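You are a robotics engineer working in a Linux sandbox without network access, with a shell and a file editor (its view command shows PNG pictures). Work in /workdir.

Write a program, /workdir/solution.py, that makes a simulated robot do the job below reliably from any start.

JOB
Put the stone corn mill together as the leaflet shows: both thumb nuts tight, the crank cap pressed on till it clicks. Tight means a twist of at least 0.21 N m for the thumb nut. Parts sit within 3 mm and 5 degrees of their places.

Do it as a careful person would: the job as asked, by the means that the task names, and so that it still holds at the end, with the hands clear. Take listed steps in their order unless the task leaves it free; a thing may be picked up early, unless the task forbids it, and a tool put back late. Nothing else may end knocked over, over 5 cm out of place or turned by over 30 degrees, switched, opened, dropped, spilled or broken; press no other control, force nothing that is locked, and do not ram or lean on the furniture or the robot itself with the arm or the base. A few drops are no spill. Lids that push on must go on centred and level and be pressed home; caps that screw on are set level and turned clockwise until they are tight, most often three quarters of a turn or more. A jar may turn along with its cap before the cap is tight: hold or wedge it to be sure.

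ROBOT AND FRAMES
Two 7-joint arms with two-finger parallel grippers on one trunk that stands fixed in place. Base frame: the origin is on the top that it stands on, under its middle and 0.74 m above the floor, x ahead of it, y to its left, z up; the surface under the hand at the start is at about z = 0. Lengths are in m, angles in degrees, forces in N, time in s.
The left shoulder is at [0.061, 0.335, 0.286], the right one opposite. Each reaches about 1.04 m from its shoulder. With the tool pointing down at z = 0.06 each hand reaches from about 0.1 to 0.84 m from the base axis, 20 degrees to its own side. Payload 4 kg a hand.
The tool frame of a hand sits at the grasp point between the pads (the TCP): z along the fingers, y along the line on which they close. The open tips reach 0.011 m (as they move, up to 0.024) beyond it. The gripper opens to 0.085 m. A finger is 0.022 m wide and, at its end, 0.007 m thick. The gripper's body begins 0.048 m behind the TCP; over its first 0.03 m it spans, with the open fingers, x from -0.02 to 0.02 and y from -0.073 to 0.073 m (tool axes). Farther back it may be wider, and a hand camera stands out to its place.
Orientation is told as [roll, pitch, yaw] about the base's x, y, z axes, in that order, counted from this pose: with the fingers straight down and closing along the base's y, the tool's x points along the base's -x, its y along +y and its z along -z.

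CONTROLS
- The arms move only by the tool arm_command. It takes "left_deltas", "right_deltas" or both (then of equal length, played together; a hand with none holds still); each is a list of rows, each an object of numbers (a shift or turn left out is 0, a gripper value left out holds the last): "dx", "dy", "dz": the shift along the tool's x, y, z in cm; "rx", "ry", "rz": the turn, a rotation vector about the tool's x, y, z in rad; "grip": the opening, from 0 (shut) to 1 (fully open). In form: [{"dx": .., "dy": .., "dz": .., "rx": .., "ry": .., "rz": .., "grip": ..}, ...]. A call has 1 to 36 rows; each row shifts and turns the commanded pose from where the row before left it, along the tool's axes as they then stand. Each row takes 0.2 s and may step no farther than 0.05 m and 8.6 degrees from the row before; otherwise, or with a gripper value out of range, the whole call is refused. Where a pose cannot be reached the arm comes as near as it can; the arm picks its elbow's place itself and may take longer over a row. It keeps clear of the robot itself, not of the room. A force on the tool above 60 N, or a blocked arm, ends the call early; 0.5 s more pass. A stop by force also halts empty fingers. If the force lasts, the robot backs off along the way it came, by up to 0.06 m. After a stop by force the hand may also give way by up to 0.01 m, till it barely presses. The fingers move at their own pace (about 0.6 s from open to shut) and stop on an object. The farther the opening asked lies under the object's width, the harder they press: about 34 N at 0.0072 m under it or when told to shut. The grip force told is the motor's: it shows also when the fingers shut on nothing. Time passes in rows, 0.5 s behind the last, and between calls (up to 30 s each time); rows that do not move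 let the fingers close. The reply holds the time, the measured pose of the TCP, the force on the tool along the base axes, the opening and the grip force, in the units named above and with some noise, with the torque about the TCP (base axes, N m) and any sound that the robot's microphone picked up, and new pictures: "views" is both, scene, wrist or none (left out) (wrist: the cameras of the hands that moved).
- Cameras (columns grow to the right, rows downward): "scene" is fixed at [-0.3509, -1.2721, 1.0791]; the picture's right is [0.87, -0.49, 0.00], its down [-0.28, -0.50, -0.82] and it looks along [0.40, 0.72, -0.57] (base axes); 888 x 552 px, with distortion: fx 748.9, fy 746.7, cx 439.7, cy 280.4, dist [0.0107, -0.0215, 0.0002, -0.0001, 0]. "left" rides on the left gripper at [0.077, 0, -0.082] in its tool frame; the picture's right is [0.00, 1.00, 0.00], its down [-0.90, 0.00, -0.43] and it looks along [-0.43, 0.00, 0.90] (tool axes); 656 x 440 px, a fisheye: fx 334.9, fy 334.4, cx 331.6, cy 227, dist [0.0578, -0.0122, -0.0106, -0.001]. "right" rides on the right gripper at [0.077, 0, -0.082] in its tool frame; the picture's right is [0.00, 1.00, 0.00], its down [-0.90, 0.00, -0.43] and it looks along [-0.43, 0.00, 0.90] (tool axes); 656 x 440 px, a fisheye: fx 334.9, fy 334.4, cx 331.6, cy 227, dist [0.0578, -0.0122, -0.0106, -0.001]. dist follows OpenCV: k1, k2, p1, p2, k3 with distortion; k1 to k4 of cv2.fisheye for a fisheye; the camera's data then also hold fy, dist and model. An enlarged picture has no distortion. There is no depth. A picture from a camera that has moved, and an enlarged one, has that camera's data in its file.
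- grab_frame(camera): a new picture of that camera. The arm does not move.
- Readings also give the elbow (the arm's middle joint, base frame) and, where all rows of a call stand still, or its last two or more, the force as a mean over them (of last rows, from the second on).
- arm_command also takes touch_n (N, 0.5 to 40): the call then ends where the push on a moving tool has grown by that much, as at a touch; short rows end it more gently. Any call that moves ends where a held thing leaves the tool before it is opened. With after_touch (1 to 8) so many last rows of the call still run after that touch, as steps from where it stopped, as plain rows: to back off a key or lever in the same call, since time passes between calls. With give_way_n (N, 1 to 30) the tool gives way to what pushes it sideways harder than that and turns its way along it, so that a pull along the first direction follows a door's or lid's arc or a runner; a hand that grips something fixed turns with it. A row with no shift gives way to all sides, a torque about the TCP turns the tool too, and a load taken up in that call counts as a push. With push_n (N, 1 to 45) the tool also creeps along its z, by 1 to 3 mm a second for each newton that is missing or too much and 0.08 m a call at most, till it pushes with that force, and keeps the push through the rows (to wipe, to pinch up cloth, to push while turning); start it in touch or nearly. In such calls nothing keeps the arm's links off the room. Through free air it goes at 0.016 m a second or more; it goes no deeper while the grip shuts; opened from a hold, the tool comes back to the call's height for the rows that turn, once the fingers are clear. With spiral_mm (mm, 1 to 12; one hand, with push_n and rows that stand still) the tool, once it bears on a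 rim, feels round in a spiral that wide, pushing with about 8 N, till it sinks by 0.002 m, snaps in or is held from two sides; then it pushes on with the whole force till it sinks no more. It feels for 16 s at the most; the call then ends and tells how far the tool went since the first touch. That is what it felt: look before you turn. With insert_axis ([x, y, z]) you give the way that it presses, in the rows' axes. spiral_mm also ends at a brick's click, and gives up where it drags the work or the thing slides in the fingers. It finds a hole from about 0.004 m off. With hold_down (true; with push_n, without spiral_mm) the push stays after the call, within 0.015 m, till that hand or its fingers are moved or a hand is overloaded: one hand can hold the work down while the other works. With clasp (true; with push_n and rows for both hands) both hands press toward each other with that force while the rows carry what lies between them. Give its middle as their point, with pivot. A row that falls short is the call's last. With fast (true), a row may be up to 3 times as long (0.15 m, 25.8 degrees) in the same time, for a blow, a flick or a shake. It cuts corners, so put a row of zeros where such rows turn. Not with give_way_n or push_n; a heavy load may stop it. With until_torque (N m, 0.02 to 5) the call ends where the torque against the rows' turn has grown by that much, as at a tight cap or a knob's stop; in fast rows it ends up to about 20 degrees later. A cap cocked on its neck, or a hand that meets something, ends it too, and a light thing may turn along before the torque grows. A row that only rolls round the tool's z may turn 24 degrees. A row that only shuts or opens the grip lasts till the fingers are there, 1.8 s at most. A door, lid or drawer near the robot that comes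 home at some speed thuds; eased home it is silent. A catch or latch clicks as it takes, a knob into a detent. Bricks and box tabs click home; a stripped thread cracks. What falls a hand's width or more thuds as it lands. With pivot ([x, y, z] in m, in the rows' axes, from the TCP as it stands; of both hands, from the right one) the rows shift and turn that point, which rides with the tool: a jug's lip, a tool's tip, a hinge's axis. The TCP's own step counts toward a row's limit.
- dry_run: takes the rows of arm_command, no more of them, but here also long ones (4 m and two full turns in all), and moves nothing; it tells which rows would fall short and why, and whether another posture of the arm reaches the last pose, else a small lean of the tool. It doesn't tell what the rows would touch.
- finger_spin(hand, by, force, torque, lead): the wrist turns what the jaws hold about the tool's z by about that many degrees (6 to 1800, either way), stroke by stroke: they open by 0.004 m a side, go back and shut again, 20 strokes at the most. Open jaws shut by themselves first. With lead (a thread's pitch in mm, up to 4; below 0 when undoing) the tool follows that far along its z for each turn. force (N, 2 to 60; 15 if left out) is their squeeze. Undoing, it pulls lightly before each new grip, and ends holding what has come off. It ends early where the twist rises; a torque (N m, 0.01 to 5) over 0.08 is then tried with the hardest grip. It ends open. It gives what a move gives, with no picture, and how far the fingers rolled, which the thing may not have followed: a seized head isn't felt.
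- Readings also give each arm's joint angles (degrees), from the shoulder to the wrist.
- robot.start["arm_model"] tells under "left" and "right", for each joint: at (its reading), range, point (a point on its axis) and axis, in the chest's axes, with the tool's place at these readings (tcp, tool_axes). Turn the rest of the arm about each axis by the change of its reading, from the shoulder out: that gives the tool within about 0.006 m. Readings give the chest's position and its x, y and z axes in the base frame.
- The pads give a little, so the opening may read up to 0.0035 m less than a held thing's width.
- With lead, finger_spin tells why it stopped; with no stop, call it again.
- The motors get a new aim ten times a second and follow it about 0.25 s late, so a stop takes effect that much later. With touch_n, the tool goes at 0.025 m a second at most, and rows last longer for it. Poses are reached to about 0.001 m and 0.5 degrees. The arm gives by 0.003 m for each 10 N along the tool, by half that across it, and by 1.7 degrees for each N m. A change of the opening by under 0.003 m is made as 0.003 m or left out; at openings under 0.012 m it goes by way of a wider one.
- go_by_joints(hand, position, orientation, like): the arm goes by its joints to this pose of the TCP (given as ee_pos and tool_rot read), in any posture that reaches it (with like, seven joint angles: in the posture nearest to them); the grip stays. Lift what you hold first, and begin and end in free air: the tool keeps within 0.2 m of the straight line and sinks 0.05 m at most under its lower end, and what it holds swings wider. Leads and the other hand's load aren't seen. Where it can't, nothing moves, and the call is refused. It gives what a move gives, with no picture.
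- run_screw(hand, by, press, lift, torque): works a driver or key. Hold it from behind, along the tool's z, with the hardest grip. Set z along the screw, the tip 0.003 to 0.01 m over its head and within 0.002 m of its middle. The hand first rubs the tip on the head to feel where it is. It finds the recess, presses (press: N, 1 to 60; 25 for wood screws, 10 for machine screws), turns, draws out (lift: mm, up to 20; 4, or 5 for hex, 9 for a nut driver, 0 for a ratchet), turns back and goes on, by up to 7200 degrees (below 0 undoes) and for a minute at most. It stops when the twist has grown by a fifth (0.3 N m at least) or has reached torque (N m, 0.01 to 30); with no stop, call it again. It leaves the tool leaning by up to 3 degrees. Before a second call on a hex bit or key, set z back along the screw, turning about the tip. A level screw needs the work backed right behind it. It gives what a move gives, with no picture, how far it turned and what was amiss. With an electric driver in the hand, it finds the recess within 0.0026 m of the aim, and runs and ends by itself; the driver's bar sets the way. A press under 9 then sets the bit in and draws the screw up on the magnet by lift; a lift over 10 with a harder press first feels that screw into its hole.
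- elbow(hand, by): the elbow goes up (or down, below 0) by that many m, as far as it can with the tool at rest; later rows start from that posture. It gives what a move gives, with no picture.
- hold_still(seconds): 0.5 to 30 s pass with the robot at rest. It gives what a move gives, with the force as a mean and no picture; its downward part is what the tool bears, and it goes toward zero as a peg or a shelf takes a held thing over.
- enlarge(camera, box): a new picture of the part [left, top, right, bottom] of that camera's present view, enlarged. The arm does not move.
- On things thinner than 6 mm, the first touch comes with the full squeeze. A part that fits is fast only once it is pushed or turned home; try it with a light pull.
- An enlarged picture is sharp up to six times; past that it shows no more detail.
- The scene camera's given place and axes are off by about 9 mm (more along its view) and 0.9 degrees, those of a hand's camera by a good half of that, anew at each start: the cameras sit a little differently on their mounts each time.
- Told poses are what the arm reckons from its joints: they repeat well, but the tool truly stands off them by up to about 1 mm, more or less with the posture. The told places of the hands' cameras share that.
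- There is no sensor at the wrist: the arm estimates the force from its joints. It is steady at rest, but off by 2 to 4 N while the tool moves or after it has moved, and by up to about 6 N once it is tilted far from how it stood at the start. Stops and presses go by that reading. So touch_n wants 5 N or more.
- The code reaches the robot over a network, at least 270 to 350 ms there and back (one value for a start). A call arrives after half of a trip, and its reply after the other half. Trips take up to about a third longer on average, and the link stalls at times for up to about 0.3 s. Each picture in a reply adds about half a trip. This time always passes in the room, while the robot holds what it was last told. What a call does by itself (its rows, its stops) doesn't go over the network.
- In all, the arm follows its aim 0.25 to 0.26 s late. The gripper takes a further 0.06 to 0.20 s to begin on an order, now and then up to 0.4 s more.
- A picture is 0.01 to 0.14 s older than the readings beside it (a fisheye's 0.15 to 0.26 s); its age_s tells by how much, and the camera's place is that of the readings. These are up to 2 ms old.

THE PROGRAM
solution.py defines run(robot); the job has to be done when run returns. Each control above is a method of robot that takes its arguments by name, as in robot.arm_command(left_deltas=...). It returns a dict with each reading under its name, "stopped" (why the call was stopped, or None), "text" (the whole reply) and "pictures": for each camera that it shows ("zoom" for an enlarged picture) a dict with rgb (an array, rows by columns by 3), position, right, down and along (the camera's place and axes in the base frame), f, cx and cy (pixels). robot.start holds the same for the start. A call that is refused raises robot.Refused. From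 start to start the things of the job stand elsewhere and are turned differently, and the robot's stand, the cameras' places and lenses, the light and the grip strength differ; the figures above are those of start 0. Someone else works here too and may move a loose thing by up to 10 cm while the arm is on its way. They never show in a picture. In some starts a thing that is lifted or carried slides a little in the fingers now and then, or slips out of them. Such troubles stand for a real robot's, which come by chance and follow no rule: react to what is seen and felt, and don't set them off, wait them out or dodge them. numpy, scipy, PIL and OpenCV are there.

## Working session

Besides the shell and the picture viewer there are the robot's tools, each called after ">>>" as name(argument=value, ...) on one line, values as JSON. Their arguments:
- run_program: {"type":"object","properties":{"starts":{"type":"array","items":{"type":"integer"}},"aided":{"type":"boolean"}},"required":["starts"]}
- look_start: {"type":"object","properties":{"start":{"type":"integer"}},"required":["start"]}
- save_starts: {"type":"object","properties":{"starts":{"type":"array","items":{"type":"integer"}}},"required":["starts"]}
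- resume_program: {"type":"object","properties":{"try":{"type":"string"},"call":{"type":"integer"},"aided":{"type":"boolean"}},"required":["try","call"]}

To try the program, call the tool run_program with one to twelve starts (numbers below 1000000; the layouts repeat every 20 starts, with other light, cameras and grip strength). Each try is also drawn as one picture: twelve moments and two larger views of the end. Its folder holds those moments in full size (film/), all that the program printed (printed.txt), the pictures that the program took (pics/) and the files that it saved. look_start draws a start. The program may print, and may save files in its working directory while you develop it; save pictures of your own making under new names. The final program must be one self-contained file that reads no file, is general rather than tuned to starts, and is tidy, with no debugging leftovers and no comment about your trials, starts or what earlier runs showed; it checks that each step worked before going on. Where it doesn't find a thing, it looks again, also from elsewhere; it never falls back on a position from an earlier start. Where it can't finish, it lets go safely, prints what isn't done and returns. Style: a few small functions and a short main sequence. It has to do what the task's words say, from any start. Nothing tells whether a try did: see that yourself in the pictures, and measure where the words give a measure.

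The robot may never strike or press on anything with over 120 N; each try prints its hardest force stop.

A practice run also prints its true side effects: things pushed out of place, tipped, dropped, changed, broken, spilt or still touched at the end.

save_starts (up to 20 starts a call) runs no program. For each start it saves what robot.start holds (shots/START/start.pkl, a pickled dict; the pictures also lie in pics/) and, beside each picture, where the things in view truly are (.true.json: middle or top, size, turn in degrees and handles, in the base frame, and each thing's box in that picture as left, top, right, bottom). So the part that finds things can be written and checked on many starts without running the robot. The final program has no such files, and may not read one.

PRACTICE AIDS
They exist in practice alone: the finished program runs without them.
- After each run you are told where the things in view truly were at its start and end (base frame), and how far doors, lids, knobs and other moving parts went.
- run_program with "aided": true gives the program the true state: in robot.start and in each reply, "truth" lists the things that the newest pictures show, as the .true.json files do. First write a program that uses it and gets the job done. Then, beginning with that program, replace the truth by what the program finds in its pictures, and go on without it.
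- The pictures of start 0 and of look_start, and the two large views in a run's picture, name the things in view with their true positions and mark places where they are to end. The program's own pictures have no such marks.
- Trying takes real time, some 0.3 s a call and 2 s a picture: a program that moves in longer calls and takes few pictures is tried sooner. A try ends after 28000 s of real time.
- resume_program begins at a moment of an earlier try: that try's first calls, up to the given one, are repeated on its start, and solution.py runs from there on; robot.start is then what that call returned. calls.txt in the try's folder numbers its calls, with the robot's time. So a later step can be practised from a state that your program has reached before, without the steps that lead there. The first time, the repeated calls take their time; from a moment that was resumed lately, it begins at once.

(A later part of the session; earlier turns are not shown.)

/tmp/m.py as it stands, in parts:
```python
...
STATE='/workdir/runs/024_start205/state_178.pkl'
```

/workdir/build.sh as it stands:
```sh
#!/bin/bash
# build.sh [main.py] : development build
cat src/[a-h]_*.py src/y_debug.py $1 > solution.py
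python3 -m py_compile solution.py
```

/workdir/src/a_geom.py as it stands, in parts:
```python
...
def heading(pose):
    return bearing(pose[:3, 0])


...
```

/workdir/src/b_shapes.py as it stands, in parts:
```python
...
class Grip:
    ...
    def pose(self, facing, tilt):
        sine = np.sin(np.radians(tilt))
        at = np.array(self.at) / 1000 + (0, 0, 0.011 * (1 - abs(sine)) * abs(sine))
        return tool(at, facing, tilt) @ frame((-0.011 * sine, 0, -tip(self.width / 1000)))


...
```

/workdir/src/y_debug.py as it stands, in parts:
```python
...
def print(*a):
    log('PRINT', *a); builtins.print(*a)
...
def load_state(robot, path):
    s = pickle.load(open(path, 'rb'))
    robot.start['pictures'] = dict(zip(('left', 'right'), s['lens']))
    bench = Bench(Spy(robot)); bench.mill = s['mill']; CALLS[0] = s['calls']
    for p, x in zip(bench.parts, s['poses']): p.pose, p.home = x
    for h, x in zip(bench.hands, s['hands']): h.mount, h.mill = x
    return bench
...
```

```bash
cd /workdir && cat src/c_xsurvey.py src/d_hand.py src/e_plan.py src/y_debug.py; cat m8.py st3.py st2.py
```

```text
def colours(rgb):
    """How dark, brassy and red each pixel is (0 to 1), given its colour relative to the board's."""
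    red, green, blue = np.moveaxis(np.log(rgb + 0.03), -1, 0)
    return np.clip(np.dstack([-1.6 * np.maximum(red, green) - 0.5,
                              3 * (green - blue) - 0.6 - 3 * np.maximum(red - green - 0.4, 0),
                              4 * (red - green) - 1]), 0, 1)


class Survey:
    """Several views, laid over each other on level planes above the bench."""
    STEP = 0.002
    GRID = np.moveaxis(np.mgrid[0.05:0.68:STEP, -0.68:0.68:STEP, 0:1], 0, -1)[:, :, 0]

    def __init__(self, views):
        self.views, self.layers = views, {}

    def layer(self, height):
        """The edge directions and colours that the views agree on at that height (mm)."""
        if height not in self.layers:
            total, weight = 0, 0.1
            for view in self.views:
                seen = apply(inv(view.tool @ view.mount), self.GRID + (0, 0, height / 1000))
                pixels = view.pixels(seen)
                image = sample(view.rgb / np.median(view.rgb[100:250], (0, 1)), pixels)
                trust = (sample(view.clear(), pixels) * (seen[..., 2] / norm(seen, axis=2)).clip(0) ** 2)[..., None]
                total, weight = total + trust * np.dstack([edge_field(image * 90, 1), colours(image)]), weight + trust
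            self.layers[height] = (total / weight).astype('f4')
        return self.layers[height]

    def match(self, points, wanted):
        """For each place, how well the layers show what is wanted at those points around it."""
        total, heights = 0, np.round(points[:, 2] * 500).astype(int) * 2
        cells = np.round(points[:, :2] / self.STEP).astype(int)
        reach = abs(cells).max()
        for height in set(heights):
            kernel = np.zeros((2 * reach + 1, 2 * reach + 1, 5), 'f4')
            np.add.at(kernel, tuple((cells[heights == height] + reach).T), wanted[heights == height])
            total = total + sum(cv2.filter2D(self.layer(height)[..., k], -1, kernel[..., k], borderType=0)
                                for k in range(5) if kernel[..., k].any())
        return total / len(points)

    def likeness(self, shape, tint, stance):
        """For each place, how much it looks like the shape in that stance."""
        points, along = outline(shape, apply(inv(stance), (0, 0, 1)))
        points, along = apply(stance, points), along @ stance[:3, :3].T
        level = abs(along[:, 2]) < 0.5
        score = self.match(points[level], np.pad(doubled(along[level, :2] * (1, -1)), ((0, 0), (0, 3))))
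        if tint:
            patch = apply(stance, tint[1].skin())
            score *= 0.3 + 0.7 * self.match(patch, np.tile(np.eye(5)[tint[0]], (len(patch), 1)))
        return score

    def find(self, shape, tint, stances):
        """The pose that looks most like the shape, or None; each stance comes with a map of its odds."""
        best, pose = 0.2, None
        for stance, where in stances:
            score = self.likeness(shape, tint, stance) * where
            if score.max() > best:
                best, pose = score.max(), frame(self.GRID.reshape(-1, 3)[score.argmax()]) @ stance
        note('found', best, None if pose is None else pose[:3, 3] * 1000, None if pose is None else heading(pose))
        return pose


# ------------------------------------------------------------------ arms

WRIST = 0.3095  # behind the TCP


def tip(width):
    """How far the fingertips reach beyond the TCP at that opening."""
    return 0.011 + 0.95 * (np.sqrt(0.0571 ** 2 - (width / 2 - 0.0049) ** 2) - 0.043)


def gripper(width):
    """The hand as boxes in the tool's frame: the fingers and their links, then the body and camera."""
    half, end = width * 500, tip(width) * 1000
    finger = [(11, half, half + 8, end - 37, end), (14, half + 2, half + 22, end - 54, end - 37),
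              (18, min(half + 2, 12), min(half + 40, 73), -70, end - 54)]
    return [Block((-x, min(s * a, s * b), back), (x, max(s * a, s * b), front))
            for s in (1, -1) for x, a, b, back, front in finger] + [
        Block((-18, -66, -100), (18, 66, -48)), Lathe((0, -200), (42, -200), (39, -100), (0, -100)),
        Block((-53, -18, -122), (-30, 18, -82)), Block((36, -8, -130), (66, 8, -102)),
        Block((64, -18, -116), (103, 18, -81)), Block((36, -46, -166), (86, 46, -141))]


def row(step):
    values = (*step[:3, 3] * 100, *np.radians(turn_of(step)))
    return dict(zip(('dx', 'dy', 'dz', 'rx', 'ry', 'rz'), map(float, values)))


class Hand:
    def __init__(self, robot, side):
        self.robot, self.side, self.reply = robot, side, robot.start
        self.sign = 1 if side == 'left' else -1
        self.shoulder = np.array([0.06, 0.33 * self.sign, 0.286])
        self.lens = View(robot.start['pictures'][side], None)
        self.mount = MOUNT  # refined by calibrate
        self.mill = None  # the foot's pose as this arm reckons it
        self.aim = self.pose  # the commanded pose, from which rows count
        self.sounds = []

    def call(self, control, **arguments):
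        self.reply = getattr(self.robot, control)(**arguments)
        self.sounds += filter(None, [self.reply.get('heard')])
        miss = inv(self.aim) @ self.pose
        lost = self.reply['stopped'] or norm(miss[:3, 3]) > 0.0015 or norm(turn_of(miss)) > 1
        self.aim = self.pose if lost else self.aim @ frame(miss[:3, 3] / 3, turn_of(miss) / 3)
        return self.reply['stopped']

    def read(self, name):
        return np.array(self.reply[f'{self.side}_{name}'])

    @property
    def pose(self):
        pose = frame(self.read('ee_pos'))
        pose[:3, :3] = Rotation.from_euler('xyz', self.read('tool_rot'), degrees=True).as_matrix() * (-1, 1, -1)
        return pose

    def posture(self, pose):
        """The joint angles that reach a pose with the elbow up."""
        upper, fore = 0.4208, 0.3144
        wrist = apply(pose, (0, 0, -WRIST)) - self.shoulder
        far = np.clip(norm(wrist), 0.11, 0.735)
        lift = np.degrees(np.arccos(wrist[2] / norm(wrist))
                          - np.arccos((upper ** 2 + far ** 2 - fore ** 2) / (2 * upper * far)))
        bend = np.degrees(np.arccos((far ** 2 - upper ** 2 - fore ** 2) / (2 * upper * fore)))
        rest = inv(upright((0, 0, 0), bearing(wrist)) @ frame(turn=(0, lift + bend, 0))) @ pose
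        roll, pitch = bearing(rest[:, 2]), lean(rest)
        spin = bearing((-rest[2, 0], rest[2, 1]))
        return wrap(np.array([-self.sign * bearing(wrist), lift, 0, bend,
                              self.sign * roll, pitch, self.sign * (spin + 180)]))

    def strain(self, pose):
        """How near a pose brings the arm to its limits: 1 is too near."""
        angles = self.posture(pose)
        return max(abs(angles[3] - 86) / 55, angles[5] / 110, abs(angles[6]) / 155, abs(angles[4]) / 80)

    def line(self, start, end, step):
        """Poses along a straight line; the hand turns the way that the wrist allows."""
        arm = [bearing(pose[:3, 3] - self.shoulder) for pose in (start, end)]
        spin = wrap(heading(end) - arm[1]) + arm[1] - wrap(heading(start) - arm[0]) - arm[0]
        rest = turn_of(inv(start) @ upright((0, 0, 0), -spin) @ end)
        shift = end[:3, 3] - start[:3, 3]
        count = int(max(norm(shift) / step, (abs(spin) + norm(rest)) / 8)) + 1
        return [upright(start[:3, 3] + share * shift, share * spin) @ frame(-start[:3, 3]) @ start
                @ frame(turn=share * rest) for share in np.arange(1, count + 1) / count]

    def send(self, rows, **options):
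        return self.call('arm_command', **{f'{self.side}_deltas': rows}, **options)

    def follow(self, path, **options):
        for first in range(0, len(path) - 1, 36):
            piece = path[first:first + 37]
            self.aim = piece[-1]
            if self.send([row(inv(a) @ b) for a, b in zip(piece, piece[1:])], **options):
                break
        return self.reply['stopped'] or ''

    def move(self, *goals, step=0.03, **options):
        """Go through the goals, with a short rest at each; returns why it ended early, if it did."""
        path = [self.aim]
        for goal in goals:
            path += self.line(path[-1], goal, step) + [goal]
        stopped = self.follow(path, **options)
        if 'left the tool' in stopped:
            raise Trouble('the part slipped out of the fingers')
        if 'blocked' in stopped or 'limit' in stopped:
            reached = np.argmin([norm((pose - self.pose) * (0.1, 0.1, 0.1, 1)) for pose in path])
            self.follow([self.aim] + self.line(self.aim, path[max(reached - 3, 0)], step))
            raise Trouble(f'the {self.side} arm met something and backed off')
        return stopped

    def go(self, *goals, step=0.03):
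        """A move through free air, which has to arrive."""
        for way in (goals, goals[-1:]):
            self.move(*way, step=step)
            miss = inv(goals[-1]) @ self.pose
            if norm(miss[:3, 3]) < 0.002 and norm(turn_of(miss)) < 1.5:
                return
            if norm(miss[:3, 3]) > 0.015:
                break
        raise Trouble(f'the {self.side} arm did not get where it was to go')

    def swing(self, pose):
        """Go by the joints, into the elbow-up posture."""
        angles = Rotation.from_matrix(pose[:3, :3] * (-1, 1, -1)).as_euler('xyz', degrees=True)
        self.call('go_by_joints', hand=self.side, position=pose[:3, 3].tolist(), orientation=angles.tolist(),
                  like=self.posture(pose).tolist())

    def set_fingers(self, width):
        self.send([{'grip': float(np.clip(width / 0.085, 0, 1))}, {}])

    def look(self, shape=None, pose=None, margin=0.01):
        """A picture of all that the camera sees, or an enlarged one of a shape at that pose."""
        if shape is None:
            picture = self.robot.grab_frame(camera=self.side)['pictures'][self.side]
        else:
            seen = inv(self.pose @ self.mount) @ pose
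            points = apply(seen, outline(shape, inv(seen)[:3, 3])[0])
            pixels, rim = self.lens.pixels(points), margin / norm(points, axis=1).mean() * self.lens.lens['f']
            box = np.clip([pixels.min(0) - rim, pixels.max(0) + rim], 0, self.lens.rgb.shape[1::-1])
            if (box[1] - box[0]).min() < 20:
                return self.look()
            picture = self.robot.enlarge(camera=self.side, box=box.astype(int).ravel().tolist())['pictures']['zoom']
        return View(picture, self.pose, self.mount, gripper(self.read('width'))[:7])


# ------------------------------------------------------------------ planning

def posts(shape, pose):
    """A shape as upright cylinders: rows of x, y, radius and top."""
    rows = []
    for solid in shape:
        centres, radii = solid.discs()
        centres = apply(pose, centres)
        rows += [np.c_[centres[:, :2], radii, centres[:, 2] + radii * np.sin(np.radians(lean(pose)))]]
    return np.vstack(rows)


def skin(shape):
    """Points on a shape that stand for it when looking for collisions."""
    return np.vstack([solid.skin() for solid in shape])


class Bench:
    """What is known of the mill, the parts and the things around them."""

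    def __init__(self, robot):
        self.hands = [Hand(robot, 'left'), Hand(robot, 'right')]
        self.parts, self.mill, self.load = parts(), None, None

    def identify(self, views):
        """Find the loose parts in the views, the easiest to tell first."""
        survey = Survey(views)
        x, y, _ = np.moveaxis(abs(apply(inv(self.mill), survey.GRID)), -1, 0)
        floors = (BOARD, (x < 0.17) & (y < 0.395)), (0, 0.8 * ((x > 0.17) | (y > 0.395)))
        free = (x < 0.22) & (y < 0.45) & ((x > 0.078) | (y > 0.118))
        for name in SEARCH_ORDER:
            for part in [part for part in self.parts if part.name == name and not part.home]:
                part.pose = survey.find(part.shape, part.tint, (
                    (upright((0, 0, z), yaw), free * odds) for z, odds in floors
                    for yaw in (range(0, 360, 5) if part.yaws else [0])))
                for *at, radius, _ in [] if part.pose is None else posts(part.shape, part.pose):
                    free &= norm(survey.GRID[..., :2] - at, axis=2) > radius + 0.007

    def obstacles(self, but=None):
        things = [(FOOT + FIXTURES, self.mill)] + [
            (part.shape, part.pose) for part in self.parts if part is not but and part.pose is not None]
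        return np.vstack([posts(*thing) for thing in things] + [ROBOT])

    def gaps(self, points, obstacles):
        """For each point and obstacle, how far the point is beside it and above it."""
        beside = norm(points[:, None, :2] - obstacles[:, :2], axis=2) - obstacles[:, 2]
        return beside, points[:, 2:] - obstacles[:, 3]

    def clearance(self, points, obstacles):
        return np.maximum(*self.gaps(points, obstacles)).min()

    def travel(self, hand, goal, load=None):
        """Rise over all that lies on the way, cross over and come down to the goal."""
        start, obstacles = hand.pose, self.obstacles(but=load and load.part)
        points = skin(gripper(hand.read('width')))
        if load:
            points = np.vstack([points, apply(load.held, skin(load.part.shape))])
        height = goal[2, 3] if load else 0
        for pose in [start] + hand.line(start, goal, 0.02):
            beside, above = self.gaps(apply(pose, points), obstacles)
            height = max(height, pose[2, 3] + 0.03 - above[beside < 0.015].min(initial=1))
        hand.go(*[raised(pose, max(height - pose[2, 3], 0)) for pose in (start, goal)], goal)

    def choose(self, part, grip, places):
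        """The hand, grasp and place that leave the most room, both where the part is and where it goes."""
        obstacles, points = self.obstacles(but=part), skin(gripper(grip.width / 1000 + 2 * GAPE))

        def walled(hand, *poses):
            wrists = [apply(inv(self.mill) @ pose, (0, 0, -WRIST)) for pose in [poses[0]] + hand.line(*poses, 0.1)]
            return (np.abs(wrists)[:, :2] > ROOM).any()

        def cost(hand, pose):
            strain = max(hand.strain(pose), hand.strain(raised(pose, max(0.25 - pose[2, 3], 0.08))))
            room = self.clearance(apply(pose, points), obstacles) if strain < 1 and not walled(hand, pose, pose) else 0
            if room < 0.001:
                return np.inf
            across = max(0, -hand.sign * pose[1, 3] - 0.1)
            return strain ** 4 + (hand.posture(pose)[6] / 130) ** 2 + 0.004 / room + 4 * across

        options = []
        for hand in self.hands:
            for tilt in grip.tilts:
                taking = {facing: cost(hand, part.pose @ grip.pose(facing, tilt)) for facing in grip.facings}
                for facing in sorted(taking, key=taking.get)[:None if part.yaws else 1]:
                    hold = grip.pose(facing, tilt)
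                    options += [(taking[facing] + cost(hand, place @ hold) + tilt / 40, hand, hold, place)
                                for place in places(hand) if taking[facing] < np.inf]
        for total, hand, hold, place in sorted(options, key=lambda option: option[0]):
            if total < np.inf and not walled(hand, part.pose @ hold, place @ hold):
                return hand, hold, place
        return None

    def free_places(self, part):
        """Poses on a free patch of the board, near the part and in easy reach."""
        obstacles, points = self.obstacles(but=part), skin(part.shape)

        def cost(place):
            room = self.clearance(apply(place, points), obstacles)
            near = min(norm((place[:3, 3] - hand.shoulder)[:2]) for hand in self.hands)
            return norm(place[:3, 3] - part.pose[:3, 3]) + 0.004 / max(room, 1e-6) + 5 * max(0, 0.3 - near)

        yaws = (135, 180, 225) if part.yaws else range(0, 360, 15)
        spots = [self.mill @ frame((x, y, 0)) for x in np.arange(-0.14, 0.141, 0.02) for y in np.arange(-0.36, 0.361, 0.02)]
        if part.yaws:
            return sorted((spot @ upright((0, 0, 0), yaw) for spot in spots for yaw in yaws), key=cost)[:12]
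        spot = min(spots, key=cost)
        return [spot @ upright((0, 0, 0), yaw) for yaw in yaws]


def seats(part, mill):
    """The poses in which a part is at home."""
    return [mill @ upright(np.array(part.seat) / 1000, yaw) for yaw in part.yaws or range(0, 360, 15)]


# ================================================================== development only
import pickle, os, time, json, builtins, traceback
from PIL import Image
np.set_printoptions(precision=2, suppress=True, linewidth=220)
CALLS, TRUTH = [0], {}
def log(*a, end='\n'):
    with open('log.txt', 'a') as f: builtins.print(*a, file=f, end=end)
def print(*a):
    log('PRINT', *a); builtins.print(*a)
def note(*a):
    log('   ', *[np.round(np.array(x, float), 2).tolist() if not isinstance(x, str) and x is not None else x for x in a])
_call = Hand.call
def call(self, control, **k):
    aim = self.aim; s = _call(self, control, **k); CALLS[0] += 1
    d = ((self.pose[:3, 3] - aim[:3, 3]) * 1000).round(1).tolist()
    r = self.reply
    rows = k.get(self.side + '_deltas', [])
    opts = {a: b for a, b in k.items() if not a.endswith('deltas') and a not in ('like', 'position', 'orientation', 'hand', 'insert_axis')}
    if rows and 'grip' in rows[0]: opts['grip'] = round(rows[0]['grip'] * 85, 1)
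    extra = {a: b for a, b in r.items() if not a.startswith(('left', 'right', 'chest', 'stopped')) and a not in ('text', 'clock', 'pictures', 'truth', 'stopped', 'arm_model')}
    log(f"#{CALLS[0]} t{r['clock']:.0f} {self.side[0]} {'' if control == 'arm_command' else control}{opts or ''} p{(self.read('ee_pos') * 1000).round(1).tolist()} d{d} F{self.read('ft_force').round().astype(int).tolist()} w{self.read('width') * 1000:.1f} ey{self.read('elbow')[1] - (self.mill[1, 3] if self.mill is not None else 0):.2f} q{self.read('joint angles').round().astype(int).tolist()} {(s or '')[:150].replace('the force on the tool changed by as much as was asked; the commanded pose now lies on the row', 'TOUCH')} {extra or ''}")
    if 'push_n' in k: log('    TEXT', [l for l in r['text'].split('\n') if not l.startswith(('left', 'right', 'chest', 'clock'))])
    return s
Hand.call = call
class Spy:
    def __init__(self, robot): self.robot = robot
    def __getattr__(self, name):
        f = getattr(self.robot, name)
        if not callable(f) or isinstance(f, type): return f
        def g(**k):
            r = f(**k); Spy.last = r; return r
        return g
_look = Hand.look
def look(self, *a, **k):
    n = CALLS[0]; v = _look(self, *a, **k)
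    if CALLS[0] == n: CALLS[0] += 1
    v.n, v.side, v.width, v.truth = CALLS[0], self.side, float(self.read('width')), Spy.last.get('truth', [])
    pickle.dump(dict(v.lens, tool=v.tool, side=self.side, mount=self.mount, width=v.width, n=v.n, truth=v.truth), open(f'v{v.n:03d}.pkl', 'wb'))
    return v
Hand.look = look
NAMES = {'PAN': 'masa pan', 'SPINDLE': 'mill spindle', 'HEAD': 'mill spindle', 'LOWER': 'lower millstone', 'UPPER': 'upper millstone', 'WORM': 'feed worm', 'SLEEVE': 'spacer sleeve', 'HOPPER': 'mill hopper', 'NUT': 'thumb nut', 'CRANK': 'mill crank', 'CAP': 'crank cap'}
MID = {'PAN': 15, 'SPINDLE': 84.5, 'HEAD': 84.5, 'LOWER': 17, 'UPPER': 17.5, 'WORM': 29, 'SLEEVE': 18, 'HOPPER': 23, 'NUT': 8.5, 'CRANK': 22, 'CAP': 8}
_refine = refine
def refine(shape, v, guesses, axes, slack, reach, handicaps=0):
    found, q = _refine(shape, v, guesses, axes, slack, reach, handicaps)
    im = v.lens['rgb'].copy(); pose = inv(v.tool @ v.mount) @ found
    for u in v.trace(shape, pose)[1]: cv2.circle(im, (int(u[0] * 8), int(u[1] * 8)), 7, (0, 255, 255), -1, cv2.LINE_AA, 3)
    Image.fromarray(im).save(f'o{v.n:03d}.jpg', quality=88)
    name = [k for k, s in globals().items() if s is shape and k.isupper()]
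    pickle.dump(dict(shape=name, pose=pose, guesses=guesses, axes=axes, q=q, slack=slack, reach=reach), open(f'f{v.n:03d}.pkl', 'wb'))
    log(f'    (o{v.n:03d})', end='')
    if name and name[0] in NAMES:
        mid = apply(found, (0.041 * (name[0] == 'CRANK'), 0, MID[name[0]] / 1000))
        ts = [t for t in v.truth if t['name'] == NAMES[name[0]]]
        if ts:
            t = min(ts, key=lambda t: norm(t['centre'] - mid)); log(f" [true-seen {((t['centre'] - mid) * 1000).round(1).tolist()} tilt {t['tilt']} yaw {t['yaw']:.0f} seen {heading(found):.0f}]", end='')
    return found, q
def save_state(bench, name):
    pickle.dump(dict(calls=CALLS[0], mill=bench.mill, poses=[(p.pose, p.home) for p in bench.parts], hands=[(h.mount, h.mill) for h in bench.hands], lens=[h.lens.lens for h in bench.hands]), open(f'state_{name}.pkl', 'wb'))
    log(f'== state {name} after call {CALLS[0]}')
def load_state(robot, path):
    s = pickle.load(open(path, 'rb'))
    robot.start['pictures'] = dict(zip(('left', 'right'), s['lens']))
    bench = Bench(Spy(robot)); bench.mill = s['mill']; CALLS[0] = s['calls']
    for p, x in zip(bench.parts, s['poses']): p.pose, p.home = x
    for h, x in zip(bench.hands, s['hands']): h.mount, h.mill = x
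    return bench
_fit_part = fit_part
def fit_part(bench, part):
    note('=====', part.name); save_state(bench, CALLS[0]); _fit_part(bench, part)
_recover = recover
def recover(bench, part):
    for t in bench.hands[0].robot.grab_frame(camera='scene').get('truth', []):
        if part.name.split()[-1] in t['name']: log('NOW', t['name'], t['centre'], 'yaw', t['yaw'], 'tilt', t['tilt'])
    CALLS[0] += 1; note('===== recover', part.name); save_state(bench, CALLS[0]); _recover(bench, part)
_run = run
def run(robot):
    try:
        _run(Spy(robot))
        if 'truth' in robot.start:
            for t in robot.grab_frame(camera='scene')['truth']: log('END', t['name'], t['centre'], 'yaw', t['yaw'], 'tilt', t['tilt'])
    except Exception:
        log(traceback.format_exc()); raise
def run(robot):
    b = load_state(robot, STATE); h = b.hands[1]
    def nut():
        ts = [t for t in robot.grab_frame(camera='right')['truth'] if t['name'] == 'thumb nut']
        return min(ts, key=lambda t: norm(t['centre'] - h.pose[:3, 3]))['yaw']
    total = 0
    for by in [0, 24, 24, 12] + [4] * 6 + [2] * 16 + [-2] * 8:
        total += by
        h.robot.arm_command(right_deltas=[{'rz': float(np.radians(by))}])
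        r = robot.hold_still(seconds=1.0); h.reply = r
        builtins.print(total, round(heading(h.pose), 1), (14 - nut()) % 360, r['right_moment'][2], r['right_width'], end='; ')
import glob,re,sys,numpy as np
for f in sorted(sum([glob.glob(f'runs/{p}*/log.txt') for p in sys.argv[1:]],[])):
    S=[]; yaw=None; out=[]; ends=[]
    for l in open(f):
        if '=====' in l: S=[]
        m=re.search(r'yaw (\S+) seen \S+\]\s+in hand',l)
        if m: yaw=float(m.group(1))
        m=re.search(r'above (\S+)',l)
        if m: ab=float(m.group(1))
        m=re.search(r'stroke (\S+) (\S+)',l)
        if m: S.append(float(m.group(2)))
        m=re.search(r'yaw (\S+) seen \S+\]\s+seated',l)
        if m and S: out.append(f"n{len(S)} above {ab:.1f} turn {(yaw-float(m.group(1)))%360:.0f}"); S=[]
    print(f[5:17],' | '.join(out))
import glob,re,sys,numpy as np
for f in sorted(sum([glob.glob(f'runs/{p}*/log.txt') for p in sys.argv[1:]],[])):
    S=[]; g=[]
    for l in open(f):
        if '=====' in l: S.append([])
        m=re.search(r'stroke (\S+) (\S+)',l)
        if m: S[-1].append((float(m.group(1)),float(m.group(2))))
    print(f[5:17],' | '.join(f"n{len(s)} "+' '.join(f'{t*100:.0f}' for g,t in s[12:][:14]) for s in S if s))
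```

```bash
cd /workdir && ls runs | tail -30; ls runs/024_start211 | grep -v -E '^(v|o|f)[0-9]' ; python3 st3.py 020 022 024; python3 st2.py 020 022 024
```

```text
022_start100
022_start103
022_start106
022_start107
022_start110
022_start112
022_start113
022_start114
022_start115
022_start116
022_start117
022_start43
023_start200
023_start201
023_start202
023_start203
023_start204
023_start205
023_start206
023_start207
023_start208
023_start209
023_start210
023_start211
024_start204
024_start205
024_start206
024_start211
025_start211
026_start205
calls.txt
film
film.png
log.txt
pics
printed.txt
solution.py
state_114.pkl
state_129.pkl
state_148.pkl
state_168.pkl
state_183.pkl
state_193.pkl
state_213.pkl
state_386.pkl
state_478.pkl
state_496.pkl
state_54.pkl
state_69.pkl
state_83.pkl
state_99.pkl
020_start100 
020_start101 n19 above 8.0 turn 19 | n15 above 8.1 turn 19
020_start102 n29 above 7.6 turn 18 | n15 above 7.9 turn 15
020_start103 n15 above 7.8 turn 20 | n15 above 7.9 turn 20
020_start104 n14 above 7.8 turn 22 | n15 above 7.7 turn 24
020_start105 n18 above 8.0 turn 21 | n14 above 7.9 turn 23
020_start106 n14 above 8.3 turn 23 | n14 above 7.7 turn 24
020_start107 
020_start108 n14 above 7.9 turn 24 | n14 above 7.9 turn 26
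020_start109 n16 above 8.2 turn 21 | n15 above 8.0 turn 21
020_start110 n15 above 8.1 turn 23 | n17 above 7.8 turn 23
020_start111 n17 above 7.8 turn 19 | n21 above 8.0 turn 20
022_start100 n14 above 7.8 turn 20 | n14 above 8.0 turn 21
022_start103 n14 above 7.9 turn 21 | n17 above 7.8 turn 21
022_start106 n14 above 7.9 turn 24 | n14 above 7.8 turn 23
022_start107 n45 above 8.1 turn 26 | n24 above 8.1 turn 18
022_start110 n15 above 8.1 turn 22 | n14 above 8.1 turn 22
022_start112 n14 above 8.0 turn 22 | n14 above 8.2 turn 22
022_start113 n14 above 7.7 turn 24 | n14 above 7.6 turn 23
022_start114 n14 above 7.7 turn 21 | n14 above 7.9 turn 22
022_start115 n14 above 8.1 turn 26 | n14 above 8.0 turn 27
022_start116 n16 above 7.8 turn 20 | n16 above 7.9 turn 21
022_start117 n14 above 8.0 turn 23 | n14 above 8.2 turn 23
022_start43/ n15 above 8.2 turn 26 | n14 above 8.1 turn 25
024_start204 n14 above 7.9 turn 24 | n14 above 7.9 turn 25
024_start205 n14 above 7.9 turn 24 | n14 above 8.1 turn 25
024_start206 n14 above 7.8 turn 25 | n14 above 7.9 turn 23
024_start211 n40 above 8.2 turn 22 | n16 above 7.8 turn 18
020_start100 
020_start101 n19 15 20 14 14 11 1 28 | n15 50 25 50
020_start102 n29 18 19 11 -2 24 11 10 -5 14 14 0 -2 21 22 | n15 50 3 33
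020_start103 n15 50 14 50 | n15 50 17 50
020_start104 n14 50 50 | n15 12 6 47
020_start105 n18 -7 50 22 12 -8 39 | n14 50 34
020_start106 n14 50 50 | n14 50 50
020_start107 
020_start108 n14 50 50 | n14 50 29
020_start109 n16 16 20 50 28 | n15 7 50 34
020_start110 n15 5 50 50 | n17 3 50 19 21 50
020_start111 n17 50 26 13 -3 38 | n21 50 17 10 -10 16 18 11 -7 50
022_start100 n14 50 43 | n14 50 50
022_start103 n14 50 31 | n17 50 22 18 -8 50
022_start106 n14 50 35 | n14 50 50
022_start107 n45 10 9 50 24 8 -4 17 18 13 1 11 21 13 2 | n24 21 15 12 21 13 4 -4 21 14 5 -2 31
022_start110 n15 5 50 50 | n14 50 50
022_start112 n14 39 50 | n14 50 50
022_start113 n14 50 50 | n14 50 50
022_start114 n14 50 32 | n14 31 50
022_start115 n14 50 50 | n14 50 36
022_start116 n16 50 7 2 29 | n16 15 33 16 50
022_start117 n14 50 50 | n14 50 50
022_start43/ n15 50 8 50 | n14 50 53
024_start204 n14 50 50 | n14 50 50
024_start205 n14 50 50 | n14 50 50
024_start206 n14 50 50 | n14 50 50
024_start211 n40 12 8 15 23 17 2 11 17 7 6 4 25 8 9 | n16 23 12 4 27
```

```bash
cd /workdir && cat runs/026*/printed.txt | fold -w 200; cat lg.sh; W=200 ./lg.sh 024_start205 | awk '/===== thumb/{c++} c==1' | tail -42
```

```text
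0 141.2 280.0 -0.03 0.0277; 24 117.3 303.0 -0.04 0.0277; 48 93.4 327.0 -0.01 0.0277; 60 81.2 339.0 -0.04 0.0277; 64 77.4 343.0 -0.07 0.0277; 68 73.5 347.0 -0.07 0.0277; 72 69.4 351.0 0.02 0.0277; 76 6
5.5 355.0 0.05 0.0277; 80 61.2 359.0 0.08 0.0277; 84 57.4 3.0 0.0 0.0277; 86 55.4 4.0 -0.03 0.0277; 88 53.5 6.0 -0.06 0.0277; 90 51.5 7.0 0.13 0.0277; 92 49.3 7.0 0.06 0.0274; 94 47.2 7.0 -0.04 0.0274
; 96 45.2 7.0 -0.03 0.0266; 98 43.4 8.0 0.03 0.0266; 100 41.4 10.0 0.01 0.0266; 102 39.5 11.0 -0.06 0.0266; 104 37.6 13.0 0.15 0.0263; 106 35.5 14.0 0.12 0.0263; 108 33.6 16.0 0.15 0.0266; 110 31.7 17
.0 0.14 0.0266; 112 29.5 19.0 0.21 0.0266; 114 27.7 20.0 0.34 0.0266; 116 25.6 22.0 0.32 0.0266; 114 27.0 22.0 -0.11 0.0266; 112 29.0 21.0 -0.04 0.0263; 110 31.0 20.0 0.05 0.0266; 108 32.9 19.0 0.08 0
.0266; 106 35.2 16.0 -0.12 0.0266; 104 37.1 14.0 -0.13 0.0266; 102 39.1 12.0 -0.04 0.0266; 100 41.1 10.0 0.03 0.0266; #!/bin/bash
# lg.sh rundir-prefix [from-pattern] : compact log
sed -e 's/stopped in row \([0-9]*\) ([a-z]* hand): the force on the tool changed.*/TOUCH/' -e 's/stopped in row \([0-9]*\) ([a-z]* hand): the torque grew.*/TORQUE/' -e 's/stopped in row \([0-9]*\) ([a-z]* hand): TOUCH.*/TOUCH/' -e 's/ q\[[^]]*\]//' -e 's/, /,/g' runs/$1/log.txt | awk -v p="${2:-.}" '$0~p{f=1} f' | cut -c1-${W:-170}
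#219 t587 r {'grip': 36.0} p[371.2,57.0,160.2] d[-0.7,0.9,-0.0] F[2,-2,2] w36.7 ey-0.11  
    twist -0.11 -0.13
    stroke 3.19 0.02
#220 t593 r  p[370.9,57.0,159.8] d[-0.7,0.2,-0.4] F[0,0,1] w36.7 ey-0.18  
#221 t594 r {'grip': 0.0} p[371.6,56.9,160.9] d[0.3,0.1,0.8] F[-1,-2,2] w27.7 ey-0.18  
#222 t601 r {'until_torque': 0.5} p[372.1,56.3,160.2] d[0.3,0.2,0.6] F[2,-2,0] w27.7 ey-0.11  
#223 t602 r {'grip': 36.0} p[371.5,56.7,160.3] d[-0.4,0.5,0.5] F[0,0,1] w36.7 ey-0.11  
    twist 0.0 -0.02
    stroke 2.57 0.02
#224 t608 r  p[371.8,56.9,159.9] d[0.2,0.1,0.3] F[2,0,2] w36.7 ey-0.18  
#225 t610 r {'grip': 0.0} p[371.6,56.7,160.3] d[-0.0,-0.1,0.6] F[1,-1,2] w27.7 ey-0.18  
#226 t615 r {'until_torque': 0.5} p[372.1,56.3,159.5] d[0.3,0.2,0.6] F[1,-3,1] w27.7 ey-0.11  
#227 t616 r {'grip': 36.0} p[371.5,56.8,160.8] d[-0.4,0.6,1.7] F[0,-2,1] w36.7 ey-0.11  
    twist 0.03 -0.04
    stroke 1.94 0.07
#228 t622 r  p[372.0,56.7,157.9] d[0.4,-0.1,-1.0] F[0,1,2] w36.7 ey-0.18  
#229 t623 r {'grip': 0.0} p[371.8,56.6,158.0] d[0.1,-0.1,-0.6] F[0,0,2] w27.7 ey-0.18  
#230 t629 r {'until_torque': 0.5} p[371.9,56.4,157.5] d[0.1,0.3,-0.8] F[3,-1,0] w27.7 ey-0.11  
#231 t630 r {'grip': 36.0} p[371.3,57.3,158.3] d[-0.6,1.1,0.3] F[1,0,0] w36.7 ey-0.11  
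    twist -0.01 -0.12
    stroke 1.31 0.11
#232 t636 r  p[371.9,57.0,158.1] d[0.3,0.2,-0.2] F[0,1,1] w36.7 ey-0.18  
#233 t637 r {'grip': 0.0} p[371.7,56.8,158.1] d[0.0,-0.0,-0.1] F[-1,0,1] w27.7 ey-0.18  
#234 t643 r {'until_torque': 0.5} p[371.9,56.2,157.4] d[0.1,0.1,-0.3] F[2,-3,1] w27.7 ey-0.11  
#235 t644 r {'grip': 36.0} p[371.3,57.0,158.6] d[-0.6,0.9,1.0] F[1,-2,0] w36.7 ey-0.11  
    twist 0.07 0.02
    stroke 0.69 0.05
#236 t650 r  p[371.6,56.6,158.2] d[0.0,-0.2,0.5] F[1,0,3] w36.7 ey-0.18  
#237 t651 r {'grip': 0.0} p[371.7,56.6,158.1] d[0.1,-0.1,0.2] F[0,0,3] w27.7 ey-0.18  
#238 t656 r {'until_torque': 0.5} p[372.0,56.8,157.8] d[0.2,0.7,0.7] F[0,-1,1] w26.6 ey-0.14 TORQUE
#239 t657 r {'grip': 36.0} p[372.0,56.8,157.7] d[0.0,0.0,-0.1] F[0,-1,1] w36.0 ey-0.14  
    twist -0.17 0.09
    stroke 0.3 0.5
#240 t661 r  p[372.5,56.9,157.7] d[0.9,0.1,0.4] F[0,0,3] w36.0 ey-0.18  
#241 t663 r {'grip': 0.0} p[371.9,56.2,157.7] d[0.0,-0.6,0.3] F[-2,-3,5] w26.6 ey-0.18  
#242 t664 r {'until_torque': 0.5} p[371.7,56.8,157.6] d[-0.1,0.0,0.5] F[-1,1,1] w26.3 ey-0.18 TORQUE
#243 t665 r {'grip': 36.0} p[372.2,56.1,157.6] d[0.5,-0.7,0.0] F[0,1,1] w36.0 ey-0.18  
    twist -0.2 -0.05
    stroke 0.28 0.5
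#244 t667 r {'grip': 39.0} p[372.1,56.1,157.6] d[0.2,-0.5,0.0] F[0,1,1] w38.9 ey-0.18  
#245 t668 r  p[372.2,55.6,204.8] d[0.1,-0.5,0.7] F[1,0,0] w38.9 ey-0.19  
    (o246) [true-seen [0.4,-0.5,-0.7] tilt 0 yaw -10 seen 30]    seated 0.72 [-0.1,0.04,0.72] [0.05,0.09,-0.0]
```

```bash
cd /workdir && grep -l finger_spin runs/*/calls.txt | head; W=160 ./lg.sh 024_start211 | awk '/===== thumb/{c++} c==1' | sed -n '1,22p;72,125p'
```

```text
runs/017_start65/calls.txt
    ===== thumb nut
== state 183 after call 183
#184 t465 r  p[401.0,-474.8,340.9] d[1.0,0.2,0.9] F[0,0,1] w16.0 ey-0.37  
#185 t466 l {'grip': 39.0} p[399.8,325.3,339.7] d[-0.1,0.2,-0.2] F[2,0,-2] w38.8 ey0.32  
#186 t474 l  p[247.2,-280.2,105.1] d[-0.8,-0.2,1.3] F[0,0,-1] w38.8 ey0.01  
    (o187) [true-seen [0.7,-0.0,0.5] tilt 0 yaw 170 seen -0]    locate 0.71 [-1.68,-0.96] -0.01
#188 t476 l  p[245.7,-280.7,105.1] d[-0.6,0.3,0.0] F[0,0,0] w38.8 ey0.01  
#189 t479 l {'touch_n': 10} p[246.0,-280.6,42.2] d[-0.3,0.4,0.4] F[0,-1,2] w38.8 ey-0.01  
#190 t481 l {'grip': 0.0} p[246.7,-280.9,43.2] d[0.5,-0.1,1.3] F[1,2,2] w27.6 ey-0.01  
#191 t482 l  p[245.5,-280.7,62.2] d[-0.9,0.2,-0.1] F[0,2,-3] w27.6 ey-0.00  
#192 t484 l  p[245.4,-281.1,179.3] d[-126.0,-387.1,-25.9] F[1,0,-2] w0.0 ey0.02 stopped in row 5 (left hand): the held thing left the tool; the commanded pose i
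PRINT the part slipped out of the fingers
NOW thumb nut [0.31,-0.332,0.021] yaw -30.0 tilt 0
NOW thumb nut [0.246,-0.28,0.021] yaw -176.0 tilt 0
    ===== recover thumb nut
== state 193 after call 193
#194 t486 l  p[245.4,-281.2,179.4] d[0.0,-0.1,0.1] F[1,0,-2] w0.0 ey0.02  
#195 t488 l {'grip': 12.0} p[245.4,-281.2,179.4] d[0.0,-0.1,0.1] F[1,0,-2] w12.0 ey0.02  
#196 t490 l  p[245.2,-281.1,280.0] d[-0.2,0.1,0.0] F[-1,0,-2] w12.0 ey0.02  
#197 t492 r {'grip': 28.0} p[400.9,-474.8,340.9] d[0.6,0.2,0.6] F[0,0,1] w28.0 ey-0.37  
#198 t493 r  p[400.9,-474.8,340.9] d[0.0,0.0,0.0] F[0,0,1] w28.0 ey-0.37  
#199 t495 l {'grip': 85.0} p[245.1,-281.1,279.8] d[-0.2,0.1,-0.2] F[-1,0,-2] w85.2 ey0.02  
```

```bash
cd /workdir && grep finger_spin runs/017_start65/calls.txt | cut -c1-300; cat runs/017_start65/printed.txt | cut -c1-1500 | head -60;  W=160 ./lg.sh 024_start211 | awk '/===== thumb/{c++} c==2' | sed -n '1,22p;72,125p'
```

```text
392 983.0 s finger_spin
396 995.2 s finger_spin
400 1008.1 s finger_spin
    ===== thumb nut
== state 213 after call 213
#214 t537 r  p[400.0,-475.4,339.9] d[0.0,-0.4,-0.1] F[0,2,0] w85.2 ey-0.36  
#215 t539 l {'grip': 39.0} p[399.7,324.6,339.9] d[-0.2,-0.3,0.3] F[0,2,-2] w39.6 ey0.32  
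#216 t546 l  p[246.2,-279.8,103.7] d[0.2,0.2,-0.1] F[1,1,-2] w39.6 ey0.01  
    (o217) [true-seen [0.6,0.0,0.5] tilt 0 yaw -176 seen -0]    locate 0.6 [-0.65,-0.0] -0.0
#218 t548 l  p[245.0,-279.6,103.6] d[-0.4,0.4,-0.1] F[1,0,-2] w39.6 ey0.01  
#219 t551 l {'touch_n': 10} p[245.5,-279.9,42.0] d[0.1,0.1,0.2] F[0,1,-1] w39.6 ey-0.01  
#220 t553 l {'grip': 0.0} p[245.5,-280.0,42.3] d[0.1,-0.0,0.4] F[-1,1,-1] w27.6 ey-0.01  
#221 t554 l  p[245.7,-280.4,61.8] d[0.3,-0.4,-0.2] F[1,0,-2] w27.6 ey-0.00  
#222 t560 l  p[370.1,105.9,204.5] d[-1.1,0.1,0.2] F[0,2,-1] w27.6 ey0.28  
    (o223) [true-seen [0.8,0.3,0.1] tilt 0 yaw -161 seen 15]    in hand 0.63 [0.18,0.12,-0.24] [0.12,-0.05,-0.0]
#224 t563 l  p[371.2,105.7,204.2] d[-0.0,-0.4,-0.3] F[-1,2,-2] w27.6 ey0.27  
#225 t567 l {'touch_n': 7} p[371.4,106.1,165.7] d[0.2,0.1,37.9] F[0,-1,1] w27.2 ey0.26 TOUCH
    above 8.15
#226 t569 l {'until_torque': 0.5} p[371.5,106.1,165.5] d[0.1,0.1,0.0] F[0,1,-1] w27.2 ey0.29  
#227 t571 l {'grip': 36.0} p[371.5,106.0,165.4] d[0.1,-0.1,-0.1] F[0,1,-1] w36.8 ey0.29  
    twist 0.08 0.08
    stroke 7.92 0.0
#228 t577 l  p[371.1,106.0,165.6] d[-0.0,0.2,0.1] F[0,0,0] w36.8 ey0.22  
#229 t578 l {'grip': 0.0} p[371.4,105.9,165.6] d[0.3,0.0,0.1] F[1,0,-1] w27.2 ey0.22  
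#230 t584 l {'until_torque': 0.5} p[371.3,106.4,165.1] d[-0.1,0.4,0.3] F[-1,-1,-1] w27.2 ey0.30  
    twist 0.11 0.1
    stroke 2.29 0.01
#264 t715 l  p[371.3,105.8,161.3] d[0.2,-0.0,1.5] F[-1,-1,0] w36.0 ey0.22  
#265 t717 l {'grip': 0.0} p[371.5,105.8,161.2] d[0.3,-0.0,0.9] F[-1,0,-1] w26.8 ey0.22  
#266 t722 l {'until_torque': 0.5} p[371.4,106.0,160.6] d[0.0,-0.0,1.4] F[-2,2,4] w26.8 ey0.29  
#267 t724 l {'grip': 36.0} p[371.4,106.0,160.5] d[0.0,-0.0,0.8] F[0,1,-1] w36.0 ey0.29  
    twist 0.16 0.15
    stroke 1.66 0.01
#268 t730 l  p[371.3,105.6,159.0] d[0.2,-0.2,-0.2] F[0,-1,-1] w36.0 ey0.22  
#269 t732 l {'grip': 0.0} p[372.0,106.7,158.9] d[0.8,0.9,-0.2] F[1,-1,-2] w26.4 ey0.22  
#270 t737 l {'until_torque': 0.5} p[371.1,105.6,158.4] d[-0.3,-0.4,-0.2] F[1,-3,-2] w26.4 ey0.29  
#271 t739 l {'grip': 36.0} p[371.4,106.5,159.5] d[0.1,0.6,1.0] F[1,1,-3] w36.0 ey0.29  
    twist 0.13 0.13
    stroke 1.04 0.0
#272 t744 l  p[371.2,106.2,159.4] d[0.1,0.4,0.8] F[-1,0,-3] w36.0 ey0.22  
#273 t746 l {'grip': 0.0} p[371.4,106.1,159.3] d[0.3,0.1,0.4] F[0,0,-3] w26.8 ey0.22  
#274 t752 l {'until_torque': 0.5} p[371.3,106.0,159.0] d[-0.1,-0.0,1.0] F[0,2,-2] w28.0 ey0.29  
#275 t754 l {'grip': 36.0} p[371.3,106.0,159.0] d[-0.1,-0.0,0.7] F[0,2,-3] w36.4 ey0.29  
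    twist 0.3 0.18
    stroke 0.42 0.12
#276 t760 l  p[371.7,106.0,159.2] d[0.6,0.2,1.2] F[0,1,-2] w36.4 ey0.22  
#277 t761 l {'grip': 0.0} p[371.5,106.2,159.0] d[0.2,0.3,0.6] F[0,1,-1] w28.0 ey0.22  
#278 t768 l {'until_torque': 0.5} p[371.3,106.1,159.4] d[-0.1,0.1,1.8] F[0,-1,1] w28.0 ey0.29  
#279 t770 l {'grip': 36.0} p[371.4,106.0,159.4] d[0.1,-0.1,0.0] F[1,0,1] w36.4 ey0.29  
    twist 0.17 0.09
    stroke -0.21 0.08
#280 t776 l  p[371.9,106.2,156.7] d[0.8,0.4,-0.9] F[0,0,-1] w36.4 ey0.22  
#281 t777 l {'grip': 0.0} p[371.9,106.3,156.7] d[0.5,0.3,-0.6] F[0,0,-1] w28.0 ey0.22  
#282 t785 l {'until_torque': 0.5} p[371.7,106.4,157.0] d[0.3,0.4,-0.6] F[1,0,-2] w28.0 ey0.29  
#283 t786 l {'grip': 36.0} p[371.7,106.4,157.0] d[0.2,0.2,-0.4] F[1,0,-2] w36.4 ey0.29  
    twist 0.17 0.02
    stroke -0.83 0.15
#284 t792 l  p[371.0,105.8,156.7] d[-0.1,-0.1,-0.9] F[1,1,-2] w36.4 ey0.22  
#285 t793 l {'grip': 0.0} p[371.3,105.7,156.9] d[0.2,-0.2,-0.4] F[1,1,-2] w26.8 ey0.22  
#286 t796 l {'until_torque': 0.5} p[371.3,105.9,156.9] d[0.2,-0.1,-0.7] F[0,2,-2] w27.6 ey0.24  
#287 t797 l {'grip': 36.0} p[371.3,105.9,156.8] d[0.1,-0.1,-0.5] F[0,2,-2] w36.0 ey0.24  
    twist 0.23 0.0
    stroke -0.99 0.23
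#288 t799 l  p[371.3,105.7,157.7] d[0.2,-0.2,0.1] F[0,0,-2] w36.0 ey0.23  
#289 t801 l {'grip': 0.0} p[371.3,105.8,157.7] d[0.1,-0.0,0.1] F[0,0,-2] w27.6 ey0.23  
#290 t803 l {'until_torque': 0.5} p[371.4,105.8,157.8] d[0.3,-0.2,0.2] F[-1,0,-2] w28.0 ey0.25  
#291 t805 l {'grip': 36.0} p[371.5,105.8,157.7] d[0.3,-0.2,0.1] F[0,1,-1] w36.4 ey0.24  
    twist 0.3 0.13
    stroke -1.14 0.17
#292 t808 l  p[371.3,106.2,157.8] d[0.2,0.4,0.2] F[1,0,-1] w36.4 ey0.22  
#293 t809 l {'grip': 0.0} p[371.5,106.1,157.8] d[0.3,0.1,0.2] F[2,0,-2] w28.0 ey0.22  
#294 t812 l {'until_torque': 0.5} p[371.0,105.8,157.8] d[-0.1,-0.2,0.2] F[0,0,-2] w27.6 ey0.23  
#295 t813 l {'grip': 36.0} p[371.0,105.8,157.8] d[-0.1,-0.1,0.2] F[0,0,-3] w36.0 ey0.23  
    twist 0.14 0.12
    stroke -1.3 0.02
#296 t815 l  p[371.4,105.8,157.7] d[0.3,-0.1,0.1] F[0,0,-2] w36.0 ey0.22  
#297 t817 l {'grip': 0.0} p[371.4,105.9,157.8] d[0.2,0.1,0.2] F[0,1,-2] w27.6 ey0.22  
#298 t819 l {'until_torque': 0.5} p[371.1,105.8,157.7] d[0.0,-0.2,0.1] F[0,0,0] w26.4 ey0.24  
#299 t821 l {'grip': 36.0} p[371.1,105.9,157.7] d[0.0,-0.0,0.1] F[1,1,-1] w36.0 ey0.24  
```

```bash
cd /workdir && cat > m9.py <<'EOF'
def run(robot):
    b = load_state(robot, STATE); h = b.hands[0]
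    P = lambda *a: builtins.print(*a, end='; ')
    def nut():
        ts = [t for t in robot.grab_frame(camera='left')['truth'] if t['name'] == 'thumb nut']
        return (-161 - min(ts, key=lambda t: norm(t['centre'] - h.pose[:3, 3]))['yaw']) % 360
    def hold(s):
        h.reply = robot.hold_still(seconds=s); return h.reply['left_moment'][2]
    P('noise .5', [hold(0.5) for _ in range(8)], 'noise 4', [hold(4) for _ in range(6)], 'grip', h.reply['left_grip_force'], nut())
    total = 0
    builtins.print()
    for by in [20] * 2 + [5] * 6 + [3] * 30:
        total += by
        robot.arm_command(left_deltas=[{'rz': float(np.radians(by))}])
        m = hold(2)
        P(total, round(heading(h.pose), 1), nut(), m, round(h.reply['left_width'] * 1000, 1), h.reply['left_grip_force'])
    builtins.print()
    robot.arm_command(left_deltas=[{'grip': 0.43}, {}]); P('open', hold(2), nut())
    robot.arm_command(left_deltas=[{'rz': float(np.radians(-20))}] * 5); P('back', hold(2), nut())
    for k in range(3):
        r = robot.finger_spin(hand='left', by=60, force=60, torque=0.5, lead=1.25)
        builtins.print([l for l in r['text'].split('\n') if not l.startswith(('left', 'right', 'chest', 'clock'))], nut())
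EOF
(cat m9.py; echo "STATE='/workdir/runs/024_start211/state_213.pkl'") > /tmp/m.py; ./build.sh /tmp/m.py; sed -n 270,276p runs/024_start211/calls.txt
```

```text
270 737.3 s arm_command
271 738.8 s arm_command
272 744.5 s arm_command
273 746.2 s arm_command
274 752.5 s arm_command
275 754.0 s arm_command
276 759.6 s arm_command
```

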